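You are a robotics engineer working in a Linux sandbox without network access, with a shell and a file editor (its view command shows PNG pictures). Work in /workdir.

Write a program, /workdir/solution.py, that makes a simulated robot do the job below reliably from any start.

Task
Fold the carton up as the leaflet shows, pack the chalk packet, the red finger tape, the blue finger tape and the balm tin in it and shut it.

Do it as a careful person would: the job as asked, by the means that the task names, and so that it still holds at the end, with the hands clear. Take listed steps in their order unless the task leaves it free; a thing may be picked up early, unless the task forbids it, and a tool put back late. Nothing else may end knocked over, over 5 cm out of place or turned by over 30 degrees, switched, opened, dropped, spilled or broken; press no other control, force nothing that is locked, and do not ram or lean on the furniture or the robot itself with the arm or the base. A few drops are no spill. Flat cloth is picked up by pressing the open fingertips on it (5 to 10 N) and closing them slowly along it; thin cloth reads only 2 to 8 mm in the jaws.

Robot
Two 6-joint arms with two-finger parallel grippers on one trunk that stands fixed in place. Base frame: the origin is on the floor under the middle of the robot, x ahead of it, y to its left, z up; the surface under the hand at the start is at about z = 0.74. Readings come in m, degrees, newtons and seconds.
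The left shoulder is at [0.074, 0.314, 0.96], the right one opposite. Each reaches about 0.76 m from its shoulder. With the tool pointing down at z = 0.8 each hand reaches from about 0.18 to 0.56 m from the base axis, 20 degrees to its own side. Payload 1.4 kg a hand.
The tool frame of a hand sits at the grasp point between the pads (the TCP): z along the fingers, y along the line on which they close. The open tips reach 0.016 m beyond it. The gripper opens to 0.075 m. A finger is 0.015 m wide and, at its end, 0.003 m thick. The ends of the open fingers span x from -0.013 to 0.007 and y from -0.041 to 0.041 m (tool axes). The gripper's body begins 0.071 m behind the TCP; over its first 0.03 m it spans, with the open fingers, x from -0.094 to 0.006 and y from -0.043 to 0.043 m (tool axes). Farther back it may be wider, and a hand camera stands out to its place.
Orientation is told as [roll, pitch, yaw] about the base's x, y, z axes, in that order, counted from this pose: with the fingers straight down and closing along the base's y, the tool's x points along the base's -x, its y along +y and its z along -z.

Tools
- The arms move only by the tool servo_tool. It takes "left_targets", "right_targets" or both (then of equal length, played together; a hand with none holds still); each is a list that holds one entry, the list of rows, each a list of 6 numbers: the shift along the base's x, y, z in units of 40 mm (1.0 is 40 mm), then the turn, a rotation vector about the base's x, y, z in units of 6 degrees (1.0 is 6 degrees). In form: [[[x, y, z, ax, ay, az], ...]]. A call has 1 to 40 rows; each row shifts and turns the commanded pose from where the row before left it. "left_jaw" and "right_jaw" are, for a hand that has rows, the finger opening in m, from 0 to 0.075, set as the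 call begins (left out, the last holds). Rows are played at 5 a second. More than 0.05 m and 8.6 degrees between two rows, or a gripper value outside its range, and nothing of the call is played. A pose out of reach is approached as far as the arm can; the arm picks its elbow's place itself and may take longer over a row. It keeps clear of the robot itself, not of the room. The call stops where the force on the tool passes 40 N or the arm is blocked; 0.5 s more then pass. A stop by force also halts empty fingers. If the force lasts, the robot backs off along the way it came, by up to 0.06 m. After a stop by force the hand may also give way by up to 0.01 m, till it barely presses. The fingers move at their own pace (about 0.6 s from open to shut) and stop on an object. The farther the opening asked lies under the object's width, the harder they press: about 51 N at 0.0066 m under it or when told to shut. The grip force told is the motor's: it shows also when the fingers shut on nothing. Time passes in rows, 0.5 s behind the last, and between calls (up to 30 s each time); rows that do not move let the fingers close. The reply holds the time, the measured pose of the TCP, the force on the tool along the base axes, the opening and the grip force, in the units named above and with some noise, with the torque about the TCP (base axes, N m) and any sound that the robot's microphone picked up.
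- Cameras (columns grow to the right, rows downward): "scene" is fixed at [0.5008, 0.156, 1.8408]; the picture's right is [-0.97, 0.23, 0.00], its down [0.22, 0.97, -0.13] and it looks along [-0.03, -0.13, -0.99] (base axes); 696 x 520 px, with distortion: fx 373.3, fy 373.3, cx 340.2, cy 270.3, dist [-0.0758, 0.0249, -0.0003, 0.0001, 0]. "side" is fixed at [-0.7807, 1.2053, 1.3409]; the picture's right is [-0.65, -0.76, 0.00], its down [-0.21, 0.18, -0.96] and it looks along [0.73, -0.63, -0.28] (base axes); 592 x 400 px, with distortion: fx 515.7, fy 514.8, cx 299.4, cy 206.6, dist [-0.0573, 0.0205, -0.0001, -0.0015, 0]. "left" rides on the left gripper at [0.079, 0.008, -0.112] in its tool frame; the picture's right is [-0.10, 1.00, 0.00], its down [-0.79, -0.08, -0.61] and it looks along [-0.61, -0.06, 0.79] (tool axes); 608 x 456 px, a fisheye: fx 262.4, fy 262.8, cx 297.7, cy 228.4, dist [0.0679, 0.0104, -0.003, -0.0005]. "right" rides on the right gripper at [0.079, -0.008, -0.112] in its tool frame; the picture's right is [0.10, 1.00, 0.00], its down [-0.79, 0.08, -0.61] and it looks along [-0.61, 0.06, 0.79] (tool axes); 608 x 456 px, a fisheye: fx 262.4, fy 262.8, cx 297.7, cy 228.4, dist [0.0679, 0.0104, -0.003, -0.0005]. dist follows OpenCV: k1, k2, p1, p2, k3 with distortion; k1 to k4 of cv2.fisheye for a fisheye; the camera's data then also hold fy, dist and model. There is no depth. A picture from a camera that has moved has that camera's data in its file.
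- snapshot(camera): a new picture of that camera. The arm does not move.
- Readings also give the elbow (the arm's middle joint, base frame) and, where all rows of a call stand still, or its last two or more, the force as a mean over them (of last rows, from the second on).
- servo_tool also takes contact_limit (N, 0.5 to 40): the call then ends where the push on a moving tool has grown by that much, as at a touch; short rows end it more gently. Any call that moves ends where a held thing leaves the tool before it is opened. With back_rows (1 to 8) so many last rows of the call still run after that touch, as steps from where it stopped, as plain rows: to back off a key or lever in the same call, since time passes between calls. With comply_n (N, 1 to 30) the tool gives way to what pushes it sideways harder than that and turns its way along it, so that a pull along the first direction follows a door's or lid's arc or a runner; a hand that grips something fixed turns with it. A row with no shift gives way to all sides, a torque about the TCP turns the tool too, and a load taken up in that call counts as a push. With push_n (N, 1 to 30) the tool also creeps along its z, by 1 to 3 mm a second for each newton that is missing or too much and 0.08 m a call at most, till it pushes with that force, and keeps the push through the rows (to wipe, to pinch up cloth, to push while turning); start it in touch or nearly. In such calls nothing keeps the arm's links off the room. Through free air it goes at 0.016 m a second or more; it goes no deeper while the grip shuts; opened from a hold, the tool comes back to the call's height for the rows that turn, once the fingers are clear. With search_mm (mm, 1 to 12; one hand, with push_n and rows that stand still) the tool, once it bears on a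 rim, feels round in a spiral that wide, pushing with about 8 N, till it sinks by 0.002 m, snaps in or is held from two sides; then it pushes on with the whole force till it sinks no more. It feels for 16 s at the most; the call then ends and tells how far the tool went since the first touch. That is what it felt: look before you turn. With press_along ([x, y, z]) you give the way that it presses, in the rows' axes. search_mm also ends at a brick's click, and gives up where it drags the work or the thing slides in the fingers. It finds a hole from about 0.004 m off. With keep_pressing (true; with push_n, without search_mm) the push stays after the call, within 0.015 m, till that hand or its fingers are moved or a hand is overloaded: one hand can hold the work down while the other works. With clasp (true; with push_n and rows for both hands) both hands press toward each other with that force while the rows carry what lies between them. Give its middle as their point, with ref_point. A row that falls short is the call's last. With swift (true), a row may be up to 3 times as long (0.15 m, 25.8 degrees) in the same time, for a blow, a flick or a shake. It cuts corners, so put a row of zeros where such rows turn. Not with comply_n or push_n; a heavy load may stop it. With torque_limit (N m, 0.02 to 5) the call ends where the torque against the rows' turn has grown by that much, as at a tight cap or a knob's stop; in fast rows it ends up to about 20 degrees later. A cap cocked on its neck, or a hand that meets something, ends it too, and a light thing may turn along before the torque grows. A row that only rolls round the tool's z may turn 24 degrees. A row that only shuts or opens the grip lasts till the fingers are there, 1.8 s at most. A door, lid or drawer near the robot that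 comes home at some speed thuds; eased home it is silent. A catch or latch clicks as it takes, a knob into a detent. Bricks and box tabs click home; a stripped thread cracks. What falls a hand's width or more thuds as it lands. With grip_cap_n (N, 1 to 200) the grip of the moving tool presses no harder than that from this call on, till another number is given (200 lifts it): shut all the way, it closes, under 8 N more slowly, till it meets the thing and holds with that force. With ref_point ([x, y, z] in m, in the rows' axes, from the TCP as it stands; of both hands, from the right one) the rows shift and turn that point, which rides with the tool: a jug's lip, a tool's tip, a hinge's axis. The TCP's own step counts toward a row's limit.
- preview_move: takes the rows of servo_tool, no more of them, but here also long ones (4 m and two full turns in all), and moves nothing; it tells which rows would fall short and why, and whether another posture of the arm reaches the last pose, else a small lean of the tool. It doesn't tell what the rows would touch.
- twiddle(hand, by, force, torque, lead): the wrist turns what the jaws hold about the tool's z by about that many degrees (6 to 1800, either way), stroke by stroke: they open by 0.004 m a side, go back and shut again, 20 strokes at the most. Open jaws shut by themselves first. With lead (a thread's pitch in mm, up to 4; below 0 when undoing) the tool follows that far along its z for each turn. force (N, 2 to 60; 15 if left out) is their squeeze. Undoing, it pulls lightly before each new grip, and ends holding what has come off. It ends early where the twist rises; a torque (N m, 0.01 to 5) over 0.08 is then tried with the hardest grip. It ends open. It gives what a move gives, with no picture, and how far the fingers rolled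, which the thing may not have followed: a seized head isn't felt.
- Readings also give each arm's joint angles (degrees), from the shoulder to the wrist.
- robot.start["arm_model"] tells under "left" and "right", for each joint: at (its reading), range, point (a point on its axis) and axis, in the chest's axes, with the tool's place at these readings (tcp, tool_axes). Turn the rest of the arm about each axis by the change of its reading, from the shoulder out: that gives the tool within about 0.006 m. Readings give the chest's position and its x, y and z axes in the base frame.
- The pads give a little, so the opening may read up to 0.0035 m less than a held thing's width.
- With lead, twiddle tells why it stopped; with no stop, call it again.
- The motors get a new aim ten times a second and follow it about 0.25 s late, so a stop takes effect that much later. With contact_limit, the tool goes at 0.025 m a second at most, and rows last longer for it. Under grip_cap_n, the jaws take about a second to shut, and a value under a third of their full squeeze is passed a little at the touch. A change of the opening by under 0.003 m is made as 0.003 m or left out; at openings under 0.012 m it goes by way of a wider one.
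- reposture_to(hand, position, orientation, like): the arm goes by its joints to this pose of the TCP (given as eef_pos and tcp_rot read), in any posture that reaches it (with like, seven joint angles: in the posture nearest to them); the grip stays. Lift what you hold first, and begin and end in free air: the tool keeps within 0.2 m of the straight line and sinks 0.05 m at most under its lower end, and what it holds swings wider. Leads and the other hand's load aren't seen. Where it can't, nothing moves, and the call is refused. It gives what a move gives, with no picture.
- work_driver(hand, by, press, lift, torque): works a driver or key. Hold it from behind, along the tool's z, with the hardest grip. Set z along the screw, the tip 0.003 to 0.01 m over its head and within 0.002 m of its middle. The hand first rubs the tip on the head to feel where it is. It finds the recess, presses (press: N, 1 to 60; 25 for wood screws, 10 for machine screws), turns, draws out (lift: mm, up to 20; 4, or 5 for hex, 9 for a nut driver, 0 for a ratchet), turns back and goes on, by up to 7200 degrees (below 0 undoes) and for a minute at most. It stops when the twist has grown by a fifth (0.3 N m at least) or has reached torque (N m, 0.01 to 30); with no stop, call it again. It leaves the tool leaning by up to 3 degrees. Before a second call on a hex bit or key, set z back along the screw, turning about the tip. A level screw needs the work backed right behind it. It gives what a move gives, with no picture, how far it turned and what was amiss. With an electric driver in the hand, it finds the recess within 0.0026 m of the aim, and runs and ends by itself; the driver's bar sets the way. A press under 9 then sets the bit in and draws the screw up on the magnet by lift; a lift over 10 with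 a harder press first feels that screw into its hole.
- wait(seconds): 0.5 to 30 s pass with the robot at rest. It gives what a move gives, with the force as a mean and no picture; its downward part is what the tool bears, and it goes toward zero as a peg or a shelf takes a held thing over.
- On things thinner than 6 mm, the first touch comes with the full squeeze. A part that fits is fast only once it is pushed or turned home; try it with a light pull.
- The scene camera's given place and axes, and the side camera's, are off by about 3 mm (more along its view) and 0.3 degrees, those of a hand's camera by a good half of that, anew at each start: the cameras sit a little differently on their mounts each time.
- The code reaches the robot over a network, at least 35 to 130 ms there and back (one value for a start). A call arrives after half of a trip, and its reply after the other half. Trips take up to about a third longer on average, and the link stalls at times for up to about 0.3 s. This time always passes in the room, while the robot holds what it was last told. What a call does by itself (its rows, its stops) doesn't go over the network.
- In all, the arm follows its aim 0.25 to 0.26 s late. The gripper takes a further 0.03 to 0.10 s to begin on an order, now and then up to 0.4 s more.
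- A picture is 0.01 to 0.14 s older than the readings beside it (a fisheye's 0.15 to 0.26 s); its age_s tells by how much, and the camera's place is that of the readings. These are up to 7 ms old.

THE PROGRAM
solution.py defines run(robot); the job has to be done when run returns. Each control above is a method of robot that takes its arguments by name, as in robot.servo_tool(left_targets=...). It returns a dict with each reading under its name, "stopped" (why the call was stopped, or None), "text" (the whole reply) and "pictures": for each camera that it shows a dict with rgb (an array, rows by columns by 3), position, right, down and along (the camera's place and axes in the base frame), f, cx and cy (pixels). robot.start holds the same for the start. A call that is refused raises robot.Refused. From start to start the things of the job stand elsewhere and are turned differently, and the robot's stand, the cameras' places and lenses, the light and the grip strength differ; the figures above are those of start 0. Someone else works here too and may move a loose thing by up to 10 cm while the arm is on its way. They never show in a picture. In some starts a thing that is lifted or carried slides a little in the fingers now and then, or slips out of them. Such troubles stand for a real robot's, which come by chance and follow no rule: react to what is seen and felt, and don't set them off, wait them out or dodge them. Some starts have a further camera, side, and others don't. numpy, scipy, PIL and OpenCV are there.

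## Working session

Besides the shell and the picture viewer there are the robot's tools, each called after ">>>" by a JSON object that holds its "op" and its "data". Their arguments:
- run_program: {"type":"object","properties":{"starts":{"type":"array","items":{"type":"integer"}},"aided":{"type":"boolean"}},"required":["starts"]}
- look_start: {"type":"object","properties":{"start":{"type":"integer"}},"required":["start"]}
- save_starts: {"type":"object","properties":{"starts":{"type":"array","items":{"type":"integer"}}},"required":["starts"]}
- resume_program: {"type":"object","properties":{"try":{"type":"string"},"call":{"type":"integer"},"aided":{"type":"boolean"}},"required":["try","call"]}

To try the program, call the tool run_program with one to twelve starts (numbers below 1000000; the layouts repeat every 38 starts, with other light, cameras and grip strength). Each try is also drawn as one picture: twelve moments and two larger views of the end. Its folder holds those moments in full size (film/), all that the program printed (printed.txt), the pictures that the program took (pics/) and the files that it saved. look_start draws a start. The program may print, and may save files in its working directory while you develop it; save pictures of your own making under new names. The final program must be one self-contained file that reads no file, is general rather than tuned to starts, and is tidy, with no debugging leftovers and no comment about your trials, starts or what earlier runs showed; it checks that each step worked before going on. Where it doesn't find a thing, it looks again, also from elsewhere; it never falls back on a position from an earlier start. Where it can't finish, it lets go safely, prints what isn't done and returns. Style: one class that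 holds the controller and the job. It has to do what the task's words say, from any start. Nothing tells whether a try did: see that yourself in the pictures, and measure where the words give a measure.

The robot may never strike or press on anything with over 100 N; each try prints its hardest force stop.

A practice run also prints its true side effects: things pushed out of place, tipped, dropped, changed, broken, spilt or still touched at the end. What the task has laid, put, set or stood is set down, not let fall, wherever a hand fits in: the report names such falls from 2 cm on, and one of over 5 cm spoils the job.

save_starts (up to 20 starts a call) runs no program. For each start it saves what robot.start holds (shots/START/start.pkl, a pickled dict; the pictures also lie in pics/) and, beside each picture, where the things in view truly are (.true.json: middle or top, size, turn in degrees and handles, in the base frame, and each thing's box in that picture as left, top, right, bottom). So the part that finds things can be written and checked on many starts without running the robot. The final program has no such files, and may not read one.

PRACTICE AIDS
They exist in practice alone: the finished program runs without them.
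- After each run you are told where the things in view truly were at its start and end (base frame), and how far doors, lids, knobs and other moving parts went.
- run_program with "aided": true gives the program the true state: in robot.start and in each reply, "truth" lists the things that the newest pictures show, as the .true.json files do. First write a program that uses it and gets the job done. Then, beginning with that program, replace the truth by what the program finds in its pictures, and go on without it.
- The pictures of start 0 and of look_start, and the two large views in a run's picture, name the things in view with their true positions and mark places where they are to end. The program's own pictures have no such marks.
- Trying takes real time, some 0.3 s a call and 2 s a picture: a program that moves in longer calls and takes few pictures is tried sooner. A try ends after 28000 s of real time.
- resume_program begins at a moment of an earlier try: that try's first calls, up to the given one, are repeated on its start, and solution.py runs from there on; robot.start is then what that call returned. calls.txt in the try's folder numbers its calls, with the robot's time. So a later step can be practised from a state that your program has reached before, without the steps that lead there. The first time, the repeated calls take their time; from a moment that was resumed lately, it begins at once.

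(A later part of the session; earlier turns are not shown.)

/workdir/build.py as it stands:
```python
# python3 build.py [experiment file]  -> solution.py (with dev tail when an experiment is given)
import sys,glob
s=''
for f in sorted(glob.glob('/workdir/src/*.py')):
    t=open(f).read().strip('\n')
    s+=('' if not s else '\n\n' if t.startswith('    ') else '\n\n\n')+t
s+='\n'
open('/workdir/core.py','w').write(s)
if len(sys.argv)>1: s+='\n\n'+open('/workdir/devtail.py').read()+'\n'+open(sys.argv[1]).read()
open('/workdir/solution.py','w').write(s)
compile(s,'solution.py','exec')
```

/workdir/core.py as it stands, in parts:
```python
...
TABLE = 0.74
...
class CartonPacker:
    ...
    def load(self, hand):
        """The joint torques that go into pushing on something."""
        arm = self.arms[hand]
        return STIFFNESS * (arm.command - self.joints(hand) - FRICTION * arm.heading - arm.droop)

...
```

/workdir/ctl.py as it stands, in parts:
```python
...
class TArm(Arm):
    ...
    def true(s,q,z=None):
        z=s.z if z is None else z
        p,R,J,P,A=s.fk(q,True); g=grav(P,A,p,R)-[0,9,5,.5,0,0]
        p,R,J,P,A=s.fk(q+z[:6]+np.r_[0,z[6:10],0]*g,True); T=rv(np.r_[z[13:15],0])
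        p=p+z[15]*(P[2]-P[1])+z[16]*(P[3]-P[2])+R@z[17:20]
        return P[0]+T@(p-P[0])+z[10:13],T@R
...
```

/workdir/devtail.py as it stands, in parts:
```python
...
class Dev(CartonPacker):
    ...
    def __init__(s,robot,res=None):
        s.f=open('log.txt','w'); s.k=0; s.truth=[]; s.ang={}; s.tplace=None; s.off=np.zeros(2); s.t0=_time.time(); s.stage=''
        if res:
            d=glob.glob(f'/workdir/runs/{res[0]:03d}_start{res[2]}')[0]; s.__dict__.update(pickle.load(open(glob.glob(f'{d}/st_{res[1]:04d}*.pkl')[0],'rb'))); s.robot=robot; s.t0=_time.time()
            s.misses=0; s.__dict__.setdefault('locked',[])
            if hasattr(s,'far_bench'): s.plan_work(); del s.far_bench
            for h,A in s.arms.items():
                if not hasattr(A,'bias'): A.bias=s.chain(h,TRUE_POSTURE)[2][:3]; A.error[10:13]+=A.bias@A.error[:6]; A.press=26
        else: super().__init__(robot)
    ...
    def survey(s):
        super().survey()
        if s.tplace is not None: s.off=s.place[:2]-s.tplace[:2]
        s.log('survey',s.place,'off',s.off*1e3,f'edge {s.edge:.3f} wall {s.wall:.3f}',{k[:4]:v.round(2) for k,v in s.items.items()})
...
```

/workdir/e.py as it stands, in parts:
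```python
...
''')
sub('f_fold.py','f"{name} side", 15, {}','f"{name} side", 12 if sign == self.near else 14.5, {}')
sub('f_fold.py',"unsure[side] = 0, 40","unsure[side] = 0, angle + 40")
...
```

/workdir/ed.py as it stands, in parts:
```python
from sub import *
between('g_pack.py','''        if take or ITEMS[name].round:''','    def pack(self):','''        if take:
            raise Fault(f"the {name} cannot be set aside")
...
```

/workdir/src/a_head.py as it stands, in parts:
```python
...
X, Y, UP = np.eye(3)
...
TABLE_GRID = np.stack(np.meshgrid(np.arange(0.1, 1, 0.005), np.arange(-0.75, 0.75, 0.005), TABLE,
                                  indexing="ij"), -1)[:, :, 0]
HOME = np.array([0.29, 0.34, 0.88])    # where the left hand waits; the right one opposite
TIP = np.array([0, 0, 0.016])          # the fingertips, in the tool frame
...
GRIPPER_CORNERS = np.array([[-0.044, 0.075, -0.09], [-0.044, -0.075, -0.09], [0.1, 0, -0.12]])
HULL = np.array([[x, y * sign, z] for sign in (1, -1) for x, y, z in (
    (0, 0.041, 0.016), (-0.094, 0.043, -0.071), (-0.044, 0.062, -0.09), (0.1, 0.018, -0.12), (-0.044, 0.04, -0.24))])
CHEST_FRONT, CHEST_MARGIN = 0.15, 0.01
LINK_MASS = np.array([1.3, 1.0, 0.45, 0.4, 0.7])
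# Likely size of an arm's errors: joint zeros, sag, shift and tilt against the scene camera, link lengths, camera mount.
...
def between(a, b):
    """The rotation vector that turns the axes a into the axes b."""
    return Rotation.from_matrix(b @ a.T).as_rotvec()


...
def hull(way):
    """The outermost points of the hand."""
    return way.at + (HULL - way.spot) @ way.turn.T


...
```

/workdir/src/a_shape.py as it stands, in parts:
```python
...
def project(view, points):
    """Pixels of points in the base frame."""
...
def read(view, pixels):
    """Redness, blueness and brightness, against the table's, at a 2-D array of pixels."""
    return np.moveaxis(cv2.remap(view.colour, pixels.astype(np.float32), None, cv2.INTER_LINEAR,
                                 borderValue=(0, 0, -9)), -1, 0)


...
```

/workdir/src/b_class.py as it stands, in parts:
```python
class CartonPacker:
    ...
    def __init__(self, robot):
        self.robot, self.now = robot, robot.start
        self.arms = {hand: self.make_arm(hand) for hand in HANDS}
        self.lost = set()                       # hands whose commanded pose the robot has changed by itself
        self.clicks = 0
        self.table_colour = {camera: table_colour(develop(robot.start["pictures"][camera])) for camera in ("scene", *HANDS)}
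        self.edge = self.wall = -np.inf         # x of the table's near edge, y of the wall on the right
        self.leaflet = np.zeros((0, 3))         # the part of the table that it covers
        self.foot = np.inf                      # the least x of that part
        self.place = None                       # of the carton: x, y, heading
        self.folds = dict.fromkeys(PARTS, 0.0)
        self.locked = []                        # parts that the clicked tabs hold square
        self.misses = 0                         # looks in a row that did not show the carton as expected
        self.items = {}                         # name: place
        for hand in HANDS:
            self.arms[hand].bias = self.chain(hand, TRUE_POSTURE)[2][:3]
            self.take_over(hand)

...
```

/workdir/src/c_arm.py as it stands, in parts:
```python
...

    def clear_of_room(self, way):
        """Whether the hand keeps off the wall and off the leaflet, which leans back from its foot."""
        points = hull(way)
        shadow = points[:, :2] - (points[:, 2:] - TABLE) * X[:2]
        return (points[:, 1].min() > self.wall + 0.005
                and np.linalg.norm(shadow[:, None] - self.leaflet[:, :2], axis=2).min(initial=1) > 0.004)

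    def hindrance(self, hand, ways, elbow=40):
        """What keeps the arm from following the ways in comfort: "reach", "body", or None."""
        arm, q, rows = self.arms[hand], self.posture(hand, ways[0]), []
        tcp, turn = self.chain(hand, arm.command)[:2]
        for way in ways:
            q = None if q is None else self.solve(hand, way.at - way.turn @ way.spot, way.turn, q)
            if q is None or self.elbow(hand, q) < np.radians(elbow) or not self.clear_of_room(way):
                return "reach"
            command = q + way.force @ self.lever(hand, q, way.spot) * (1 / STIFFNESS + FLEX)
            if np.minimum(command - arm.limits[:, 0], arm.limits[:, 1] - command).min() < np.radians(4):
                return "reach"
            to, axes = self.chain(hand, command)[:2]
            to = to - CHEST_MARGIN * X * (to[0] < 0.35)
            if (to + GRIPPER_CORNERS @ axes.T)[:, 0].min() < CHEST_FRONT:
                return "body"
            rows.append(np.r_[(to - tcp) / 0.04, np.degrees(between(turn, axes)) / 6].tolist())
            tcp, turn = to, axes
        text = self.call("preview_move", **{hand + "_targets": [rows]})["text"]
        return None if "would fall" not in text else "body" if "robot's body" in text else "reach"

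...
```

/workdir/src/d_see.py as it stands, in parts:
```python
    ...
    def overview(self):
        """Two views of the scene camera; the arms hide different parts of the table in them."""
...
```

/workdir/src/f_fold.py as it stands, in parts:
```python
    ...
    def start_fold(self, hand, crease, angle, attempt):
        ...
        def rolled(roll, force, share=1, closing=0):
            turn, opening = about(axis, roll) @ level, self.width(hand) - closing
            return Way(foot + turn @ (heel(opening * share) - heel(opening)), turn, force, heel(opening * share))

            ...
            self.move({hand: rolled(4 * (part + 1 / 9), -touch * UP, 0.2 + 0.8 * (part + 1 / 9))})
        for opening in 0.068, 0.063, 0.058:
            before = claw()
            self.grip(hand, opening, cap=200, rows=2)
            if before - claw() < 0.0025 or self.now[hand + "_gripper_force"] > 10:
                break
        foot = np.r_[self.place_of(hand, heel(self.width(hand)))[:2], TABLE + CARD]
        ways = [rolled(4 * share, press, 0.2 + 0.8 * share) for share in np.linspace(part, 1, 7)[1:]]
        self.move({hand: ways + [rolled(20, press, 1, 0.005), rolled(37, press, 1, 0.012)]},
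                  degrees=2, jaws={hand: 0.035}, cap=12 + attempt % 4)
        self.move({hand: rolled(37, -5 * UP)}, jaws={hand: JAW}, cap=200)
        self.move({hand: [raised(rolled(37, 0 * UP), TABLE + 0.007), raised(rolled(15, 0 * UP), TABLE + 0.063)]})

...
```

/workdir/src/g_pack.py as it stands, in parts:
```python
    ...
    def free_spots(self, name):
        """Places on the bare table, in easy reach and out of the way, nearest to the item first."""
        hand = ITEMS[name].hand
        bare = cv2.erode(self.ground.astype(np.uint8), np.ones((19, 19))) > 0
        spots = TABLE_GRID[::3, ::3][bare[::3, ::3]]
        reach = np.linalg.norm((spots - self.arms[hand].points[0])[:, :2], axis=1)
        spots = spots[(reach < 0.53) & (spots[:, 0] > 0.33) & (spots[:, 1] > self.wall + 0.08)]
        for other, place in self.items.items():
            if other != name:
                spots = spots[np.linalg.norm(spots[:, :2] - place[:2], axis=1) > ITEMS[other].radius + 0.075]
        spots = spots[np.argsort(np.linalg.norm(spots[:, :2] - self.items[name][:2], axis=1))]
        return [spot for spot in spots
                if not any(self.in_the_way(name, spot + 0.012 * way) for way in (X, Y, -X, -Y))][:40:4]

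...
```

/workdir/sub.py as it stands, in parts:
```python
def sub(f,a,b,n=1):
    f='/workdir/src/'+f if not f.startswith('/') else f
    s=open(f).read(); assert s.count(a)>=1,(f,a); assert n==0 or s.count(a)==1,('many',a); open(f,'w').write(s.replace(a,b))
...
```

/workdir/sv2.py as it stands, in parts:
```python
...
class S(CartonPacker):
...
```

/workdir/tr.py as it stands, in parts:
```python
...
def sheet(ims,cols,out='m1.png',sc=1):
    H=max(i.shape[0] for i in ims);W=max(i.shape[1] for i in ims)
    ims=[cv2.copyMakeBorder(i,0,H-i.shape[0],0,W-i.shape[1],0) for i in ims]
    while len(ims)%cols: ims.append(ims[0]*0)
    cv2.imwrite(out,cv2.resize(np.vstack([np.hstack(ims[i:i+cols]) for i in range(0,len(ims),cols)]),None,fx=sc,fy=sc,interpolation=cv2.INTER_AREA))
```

View /workdir/m1.png

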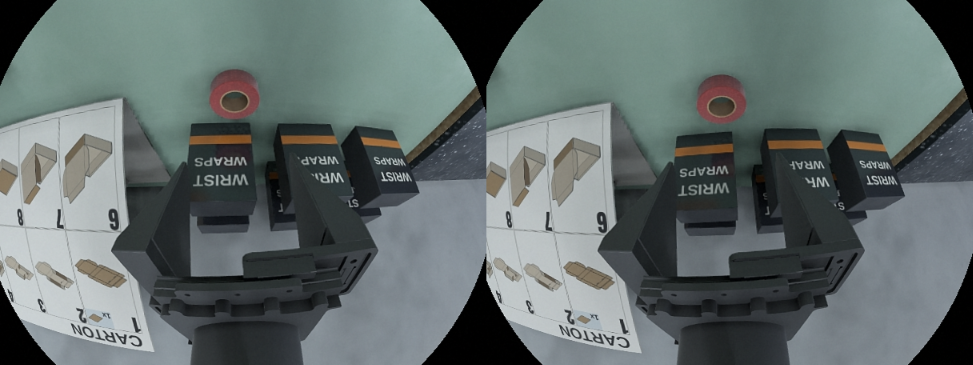

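```bash
cd /workdir && sed -n '/def find_items/,/def calibrate/p' src/d_see.py; ls shots | wc -l; python3 - <<'E'
import json,glob,collections
c=collections.Counter()
for f in glob.glob('shots/*/**/*.true.json',recursive=True)[:200]:
    d=json.load(open(f)); d=d if isinstance(d,list) else d.get('things',d)
    for t in d: c[t['name']]+=1
print([k for k in c if not k.startswith('carton')])
import cv2,numpy as np
fs=[glob.glob(f'runs/{r}/p*sc.png')[0] for r in ('137_start115','144_start160','144_start172','144_start178')]
ims=[cv2.imread(sorted(glob.glob(f'runs/{r}/p*sc.png'))[0])[60:460,90:560] for r in ('137_start115','144_start160','144_start172','144_start178')]
cv2.imwrite('m1.png',np.vstack([np.hstack(ims[:2]),np.hstack(ims[2:])]))
E
```

```text
    def find_items(self, views, names):
        for name in names:
            score, place = max((self.find_item(view, name, TABLE_MIDDLE, (0.36, 0.62), 0.003) for view in views),
                               key=lambda entry: entry[0])
            if score > 0.65:
                self.items[name] = place

    def survey(self):
        """Find the blank, the things, the table's near edge, the wall on the right and the leaflet's foot."""
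        views = self.overview()
        self.place = self.find_carton(views, [self.folds], np.arange(0, 360, 4))[0]
        self.find_items(views, ITEMS)
        table, card, white = (chart(views, kind) for kind in ("table", "card", "white"))
        for name, place in self.items.items():
            card |= np.linalg.norm(TABLE_GRID[..., :2] - place[:2], axis=2) < ITEMS[name].radius + 0.012
        self.ground = patches(cv2.dilate((table | card).astype(np.uint8), np.ones((3, 3))), 19, 19)
        x, y = TABLE_GRID[..., 0], TABLE_GRID[..., 1]
        table = patches(table & self.ground, 7, 7)
        self.edge = np.percentile(np.where(table, x, 1).min(0)[abs(y[0]) < 0.55], 12) - 0.005
        self.wall = np.percentile(np.where(table, y, 0).min(1)[abs(x[:, 0] - self.edge - 0.22) < 0.2], 15) - 0.005
        paper = white & ~self.ground & (x > self.place[0] + 0.14) & (abs(y) < 0.33)
        self.leaflet = TABLE_GRID[patches(cv2.morphologyEx(paper.astype(np.uint8), cv2.MORPH_CLOSE, np.ones((7, 7))), 40, 5)]
        ahead = self.leaflet[:, 0]
        self.foot = np.percentile(ahead[ahead < ahead.min() + 0.04], 5) if len(ahead) else np.inf

    def plan_work(self):
        """Choose where the carton is folded, with its lid to the nearer side, and which hand takes which end."""
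        lid_left = cos(self.place[2]) > 0
        self.front, self.back = ("right", "left") if lid_left else ("left", "right")
        self.near = -1 if lid_left else 1       # the side of the carton's own x that faces the robot
        y = max(-0.055, self.wall + 0.44) if lid_left else max(0.055, self.wall + 0.535)
        self.bench = np.array([max(np.clip(self.foot - 0.145, 0.395, 0.41), self.edge + 0.07), y, 0 if lid_left else 180])
        self.first_bench = np.r_[max(np.clip(self.foot - 0.165, 0.35, 0.385), self.edge + 0.04), self.bench[1:]]

    def viewpoint(self, hand, spread, high):
        """A pose, drawn at random, from which the hand sees the blank: all of it from high up, or as at work."""
        side, homeward = HANDS[hand], self.homeward(hand, self.at(0, 0.07))
        for _ in range(100):
            x, y, z, roll, lean, tilt = spread.uniform([-0.1, -0.08, 0.06, -25, 0, -25], [0.11, 0.22, 0.13, 115, 30, 45])
            point, camera = np.r_[self.bench[:2] + [x, side * y], TABLE], about(UP, -side * roll) @ -X
            if high:
                camera = about(UP, roll - 45) @ homeward
                point, z, lean, tilt = self.at(0, 0.07) + camera * (0.1 + x) + homeward * y / 2, 0.2, lean / 2, tilt / 2
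            way = raised(Way(point, slant(camera, lean, side * np.cross(UP, camera), tilt)), TABLE + z)
            if self.clear_of_room(way._replace(at=way.at + 0.03 * X)) and not self.hindrance(hand, [way], 50):
                return way
        raise Fault(f"the {hand} hand cannot get over the blank")

    def calibrate(self, hand, spread):
98
['chalk packet', 'finger tape', 'balm tin']
```

View /workdir/m1.png

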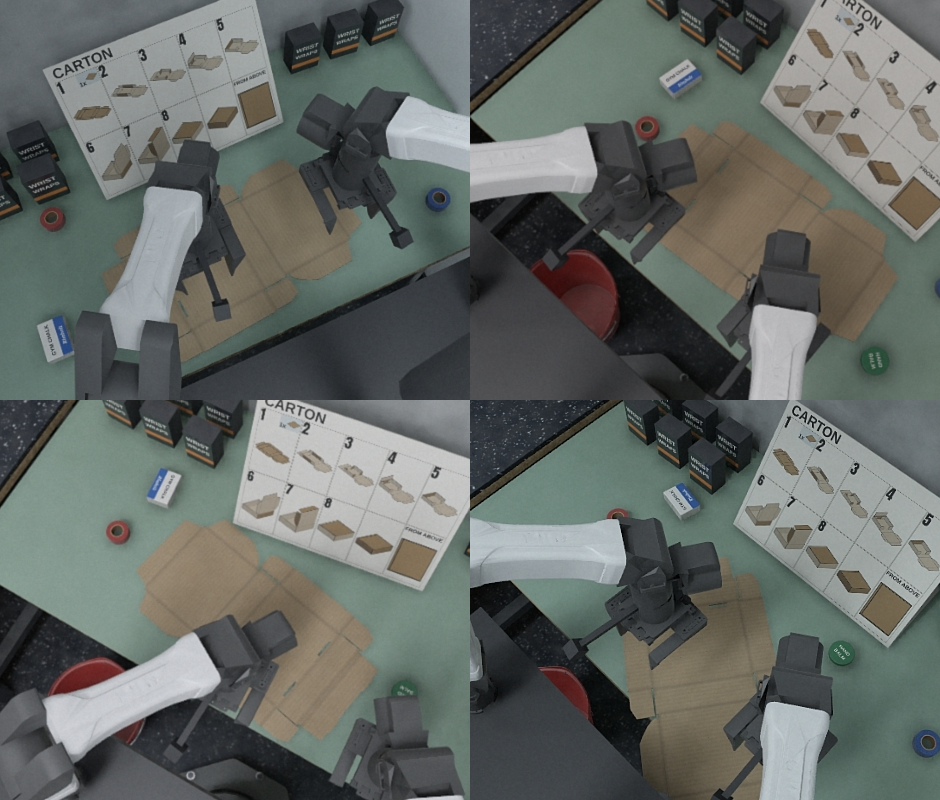

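```bash
cd /workdir && python3 build.py >/dev/null; cat tr.py | head -30; sed -n '/^def project/,/^def /p;/^def chart/,/^def /p;/^def patches/,/^def /p;/^def likeness/,/^def /p' src/a_shape.py; cat sv2.py | head -30; python3 - <<'E'
from tr import *
v,d=load(glob.glob('runs/137_start115/p1189*.pkl')[0])
def ray(px,z):
    r=least_squares(lambda p:project(v,np.array([[p[0],p[1],z]]))[0]-px,[.62,.37]); return r.x.round(3)
print(ray([238,154],TABLE),ray([314,154],TABLE))
for h in .07,.08,.09,.1,.11,.12: print(h,ray([237,250],TABLE+h),ray([320,252],TABLE+h),ray([238,269],TABLE+h))
E
```

```text
from off import *
import glob,time,os
def load(f):
    d=pickle.load(open(f,'rb')); rgb=cv2.imread(f[:-3]+'png')[...,::-1]
    light=np.log(cv2.GaussianBlur(rgb.astype(np.float32),(0,0),.7)+2)
    v=SimpleNamespace(**d['view']); v.colour=np.dstack([light[...,0]-light[...,1],light[...,2]-light[...,1],light.mean(2)])-d['table']; v.rgb=rgb
    if 'seed' in d or os.environ.get('NEW'):
        t=v.colour[(abs(v.colour)<[.06,.06,.8]).all(2)]; v.colour=v.colour-(np.median(t,0) if len(t)>3000 else 0)
    v.colour=v.colour.astype(np.float32)
    if not hasattr(v,'bare'): v.bare=getattr(v,'edge',0),9
    d['unsure']=pickle.load(open(f[:-3]+'uns','rb')) if os.path.exists(f[:-3]+'uns') else None
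    return v,d
def draw(v,place,folds,sc=1,text=''):
    im=np.ascontiguousarray(np.clip(255*(v.rgb[...,::-1]/255.)**.75,0,255).astype(np.uint8)); im=cv2.resize(im,None,fx=sc,fy=sc,interpolation=cv2.INTER_CUBIC)
    s=seek_rims(v,*panel_frames(place,folds),2)
    if s:
        for p,f,cl in zip(s.pixels,s.found,s.clear): cv2.circle(im,tuple(((p+.5)*sc).astype(int).tolist()),1,(0,255,0) if f>.5 else (0,0,255) if cl>.5 else (255,0,0),-1)
    cv2.putText(im,text,(3,16),0,.55,(0,255,255),1)
    return im
def sheet(ims,cols,out='m1.png',sc=1):
    H=max(i.shape[0] for i in ims);W=max(i.shape[1] for i in ims)
    ims=[cv2.copyMakeBorder(i,0,H-i.shape[0],0,W-i.shape[1],0) for i in ims]
    while len(ims)%cols: ims.append(ims[0]*0)
    cv2.imwrite(out,cv2.resize(np.vstack([np.hstack(ims[i:i+cols]) for i in range(0,len(ims),cols)]),None,fx=sc,fy=sc,interpolation=cv2.INTER_AREA))
def project(view, points):
    """Pixels of points in the base frame."""
    x, y, z = np.moveaxis((points - view.eye) @ view.axes, -1, 0)
    k = view.dist
    if view.fisheye:
        radius = np.hypot(x, y) + 1e-12
        angle = np.arctan2(radius, z)
        scale = angle * np.polyval([*k[::-1], 1], np.minimum(angle, 1.5) ** 2) / radius
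        flat = x * scale, y * scale
    else:
        x, y = np.clip([x, y] / np.maximum(z, 1e-3), -2, 2)
        r2 = x * x + y * y
        scale = np.polyval([k[4], k[1], k[0], 1], r2)
        flat = (x * scale + 2 * k[2] * x * y + k[3] * (r2 + 2 * x * x),
                y * scale + 2 * k[3] * x * y + k[2] * (r2 + 2 * y * y))
    return np.stack(flat, -1) * view.focal + view.centre


def read(view, pixels):
def likeness(colour, kind):
    """How much, from 0 to 1, colours look like a kind of surface."""
    red, blue, bright = colour
    if kind == "ground":
        return np.maximum(likeness(colour, "table"), likeness(colour, "card"))
    return ramp(bright, -1.7, -1.4) * {
        "table": lambda: ramp(abs(red), 0.11, 0.07) * ramp(abs(blue), 0.11, 0.07),
        "card": lambda: ramp(warmth(colour), 0.45, 0.7) * ramp(blue + 0.15 * red, 0.05, 0.01),
        "white": lambda: ramp(abs(red - 0.16), 0.1, 0.06) * ramp(blue, 0, 0.04) * ramp(bright, -0.7, -0.45),
        "blue": lambda: ramp(blue - red, 0.17, 0.33),
        "red": lambda: ramp(red, 0.3, 0.5) * ramp(blue + 0.15 * red, 0.01, 0.05),
        "green": lambda: ramp(red, -0.1, -0.2) * ramp(blue, -0.02, -0.07),
    }[kind]()


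def chart(views, kind):
def chart(views, kind):
    """Where on the table's grid any of the views shows a kind of surface."""
    return np.max([cv2.blur(likeness(read(view, project(view, TABLE_GRID)), kind), (3, 3)) for view in views], 0) > 0.6


def patches(mask, width, depth):
def patches(mask, width, depth):
    """Those connected patches of a mask on the table's grid that hold a block of this size, in cells."""
    mask = mask.astype(np.uint8)
    labels = cv2.connectedComponents(mask)[1]
    return np.isin(labels, labels[cv2.erode(mask, np.ones((depth, width)), borderValue=0) > 0])


def match(view, solids, around, centre, span, headings, cell, height=0.0):
# survey regression on the real overview pictures of runs
from tr import *
class S(CartonPacker):
    def __init__(s,d):
        n=int(d.split('start')[1]); n=n if os.path.exists(f'shots/{n}') else n%38
        class R: start=pickle.load(open(f'/workdir/shots/{n}/start.pkl','rb'))
        super().__init__(R); s.d=d
    def overview(s):
        V=[load(f)[0] for f in sorted(glob.glob(s.d+'/p00*sc.pkl'))[:2]]
        for v in V:
            t=table_colour(v); v.colour=v.colour-t; v.colour-=np.median(v.colour[(abs(v.colour)<[.06,.06,.8]).all(2)],0); v.bare=-9,9
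        return V
for d in sorted(glob.glob('runs/'+sys.argv[1])):
    if len(glob.glob(d+'/p000*sc.pkl'))<2: continue
    s=S(d); s.survey(); print(d[5:],f'e{s.edge*100:.1f} w{-s.wall*100:.1f} f{s.foot*100:.1f} i{len(s.items)}',end=' | ')
[0.646 0.32 ] [0.648 0.392]
0.07 [0.713 0.312] [0.725 0.401] [0.776 0.303]
0.08 [0.689 0.317] [0.7   0.397] [0.746 0.308]
0.09 [0.665 0.322] [0.674 0.393] [0.716 0.314]
0.1 [0.64  0.326] [0.649 0.389] [0.685 0.319]
0.11 [0.616 0.331] [0.624 0.385] [0.655 0.325]
0.12 [0.592 0.335] [0.598 0.381] [0.625 0.33 ]
```

```bash
cd /workdir && python3 - <<'E'
from sub import *
sub('a_head.py','''HULL = np.array([[x, y * sign, z] for sign in (1, -1) for x, y, z in (
    (0, 0.041, 0.016), (-0.094, 0.043, -0.071), (-0.044, 0.062, -0.09), (0.1, 0.018, -0.12), (-0.044, 0.04, -0.24))])
''','''HULL = np.array([[x, y * sign, z] for sign in (1, -1) for x, y, z in (
    *np.linspace((0, 0.041, 0.016), (-0.094, 0.043, -0.071), 9),
    (-0.094, 0, -0.071), (-0.044, 0.062, -0.09), (0.1, 0.018, -0.12), (-0.044, 0.04, -0.24))])
''')
sub('a_head.py','''HOME = np''','''STOCK_HEIGHT = 0.104                   # of the boxes that stand at the back of the table
HOME = np''')
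sub('b_class.py','''        self.place = None    ''','''        self.stock = np.zeros(TABLE_GRID.shape[:2], bool)       # where other things stand at the back
        self.place = None    ''')
sub('d_see.py','''        self.leaflet = TABLE_GRID[patches(cv2.morphologyEx(paper.astype(np.uint8), cv2.MORPH_CLOSE, np.ones((7, 7))), 40, 5)]
''','''        paper = patches(shrunk(grown(paper, 7), 7), 40, 5)
        self.stock = grown(shrunk(~self.ground & ~grown(paper, 11) & (x > self.edge + 0.3), 9), 11)
        self.leaflet = TABLE_GRID[paper]
''')
sub('d_see.py','patches(cv2.dilate((table | card).astype(np.uint8), np.ones((3, 3))), 19, 19)','patches(grown(table | card, 3), 19, 19)')
sub('d_see.py',"the wall on the right and the leaflet's foot.","the wall on the right, the leaflet and the stock.")
sub('g_pack.py','bare = cv2.erode(self.ground.astype(np.uint8), np.ones((19, 19))) > 0','bare = shrunk(self.ground, 19)')
sub('a_shape.py','''def patches(mask''','''def grown(mask, cells):
    return cv2.dilate(mask.astype(np.uint8), np.ones((cells, cells))) > 0


def shrunk(mask, cells):
    return ~grown(~mask, cells)


def patches(mask''')
between('c_arm.py','    def clear_of_room','    def hindrance','''    def clear_of_room(self, way):
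        """Whether the hand keeps off the wall, the stock and the leaflet, which leans back from its foot."""
        points = hull(way)
        cells = np.rint((points[points[:, 2] < TABLE + STOCK_HEIGHT] - TABLE_GRID[0, 0])[:, :2] / 0.005).astype(int)
        shadow = points[:, :2] - (points[:, 2:] - TABLE) * X[:2]
        return (points[:, 1].min() > self.wall + 0.005
                and not self.stock[tuple(cells.clip(0, np.subtract(self.stock.shape, 1)).T)].any()
                and np.linalg.norm(shadow[:, None] - self.leaflet[:, :2], axis=2).min(initial=1) > 0.004)

''')
sub('f_fold.py','rolled(37, press, 1, 0.012)]}','rolled(37, 0.72 * press, 1, 0.012)]}')
E
sed -i "s/s.misses=0; s.__dict__.setdefault('locked',\[\])/s.misses=0; s.__dict__.setdefault('locked',[]); s.__dict__.setdefault('stock',np.zeros(TABLE_GRID.shape[:2],bool))/" devtail.py
python3 build.py; cat > sv3.py <<'E'
import sys; sys.argv=[sys.argv[0],'none']+sys.argv[1:]
exec(open('sv2.py').read())
ims=[]
for d in [x for a in sys.argv[2:] for x in sorted(glob.glob('runs/'+a))]:
    s=S(d); s.survey(); v=s.overview()[1]; px=project(v,TABLE_GRID).astype(np.float32)
    im=cv2.remap(np.ascontiguousarray(v.rgb[...,::-1]),px[...,0],px[...,1],1).astype(float)*1.3
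    e=s.stock&~shrunk(s.stock,3); im[e]=(0,0,255)
    ims.append(im[::-1,::-1][15:130].clip(0,255).astype(np.uint8).copy()); cv2.putText(ims[-1],d[-3:],(3,110),0,.4,(0,255,255),1)
sheet(ims,4)
E
python3 sv3.py '144*' '137*'; cat mk.sh; sed -n 1,40p mock.py
```

```text
export OMP_NUM_THREADS=1 OPENBLAS_NUM_THREADS=1; python3 mock.py $@ | grep -v "^Trying" | sed -E 's/make_room://g; s/the //g; s/FAULT //g; s/\((cha|red|blu|bal) (5|8|17|20|26|35|44)\) ?//g; s/ [0-9]+s / /' | sed -E "s/[a-z_]+:table -0.00[34] ?//g" | grep -vE "^[0-9]+: $" | cut -c1-${W:-230}
# kinematic mock: no physics, truth for vision; reports Faults and hull conflicts
import sys,json,pickle,traceback
from off import *
import os; SEED=int(os.environ.get('SEED',0))
class Ref(Exception): pass
class Mock(CartonPacker):
    def __init__(s,n):
        class R: start=pickle.load(open(f'/workdir/shots/{n}/start.pkl','rb')); Refused=Ref
        s.w={h:JAW for h in HANDS}; s.n=n; s.out=[]; s.rowsn=0; s.stage=''; s.carrying=None; s.seenw=set(); s.ready=False
        super().__init__(R); s.ready=True; s.rng=np.random.default_rng(n+SEED)
        for a in s.arms.values(): a.error=s.rng.normal(size=len(ARM_ERROR))*ARM_ERROR*.8
        d=json.load(open(f'/workdir/shots/{n}/pics/000_scene.true.json')); T=d if isinstance(d,list) else d['things']
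        for c in 'side','left','right':
            try: d=json.load(open(f'/workdir/shots/{n}/pics/000_{c}.true.json')); T+=d if isinstance(d,list) else d['things']
            except FileNotFoundError: pass
        s.true={}
        for t in T:
            if 'centre' not in t or 'yaw' not in t: continue
            k=t['name']; k=('red ' if t['centre'][1]>0 else 'blue ')+k if k=='finger tape' else k
            s.true.setdefault(k,np.r_[t['centre'][:2],t['yaw']])
    def joints(s,h): return s.arms[h].goal if s.ready else super().joints(h)
    def load(s,h): return np.zeros(6)
    def width(s,h): return s.w[h]
    def call(s,control,**a):
        if control=='snapshot': return s.robot.start
        return dict(text='',stopped=None)
    def peer(s,*a):
        super().peer(*a); return s.view('scene') if s.stage=='shut' else None
    def view(s,c): return super().view(c) if c=='scene' or s.stage=='get_bearings' else None
    def note(s,v,u): pass
    def bring(s,x):
        if x not in (s.bench[0],s.first_bench[0]): s.out.append(f'[{s.stage[-5:]} {x:.3f}]')
        super().bring(x); s.place=np.r_[x,s.bench[1:]]+s.rng.uniform(-1,1,3)*[.006,.012,2.5]
    def warn(s,*a):
        k=(s.stage,a[0])
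        if k not in s.seenw: s.seenw.add(k); s.out.append(f'{s.stage}:'+' '.join(str(x) for x in a))
    def send(s,commands,extras):
        for h,cs in commands.items():
            s.arms[h].command=cs[-1]; s.rowsn+=len(cs)/len(commands)+3/len(commands)
            if h+'_jaw' in extras: s.w[h]=max(extras[h+'_jaw'],.048 if s.carrying else 0)
```

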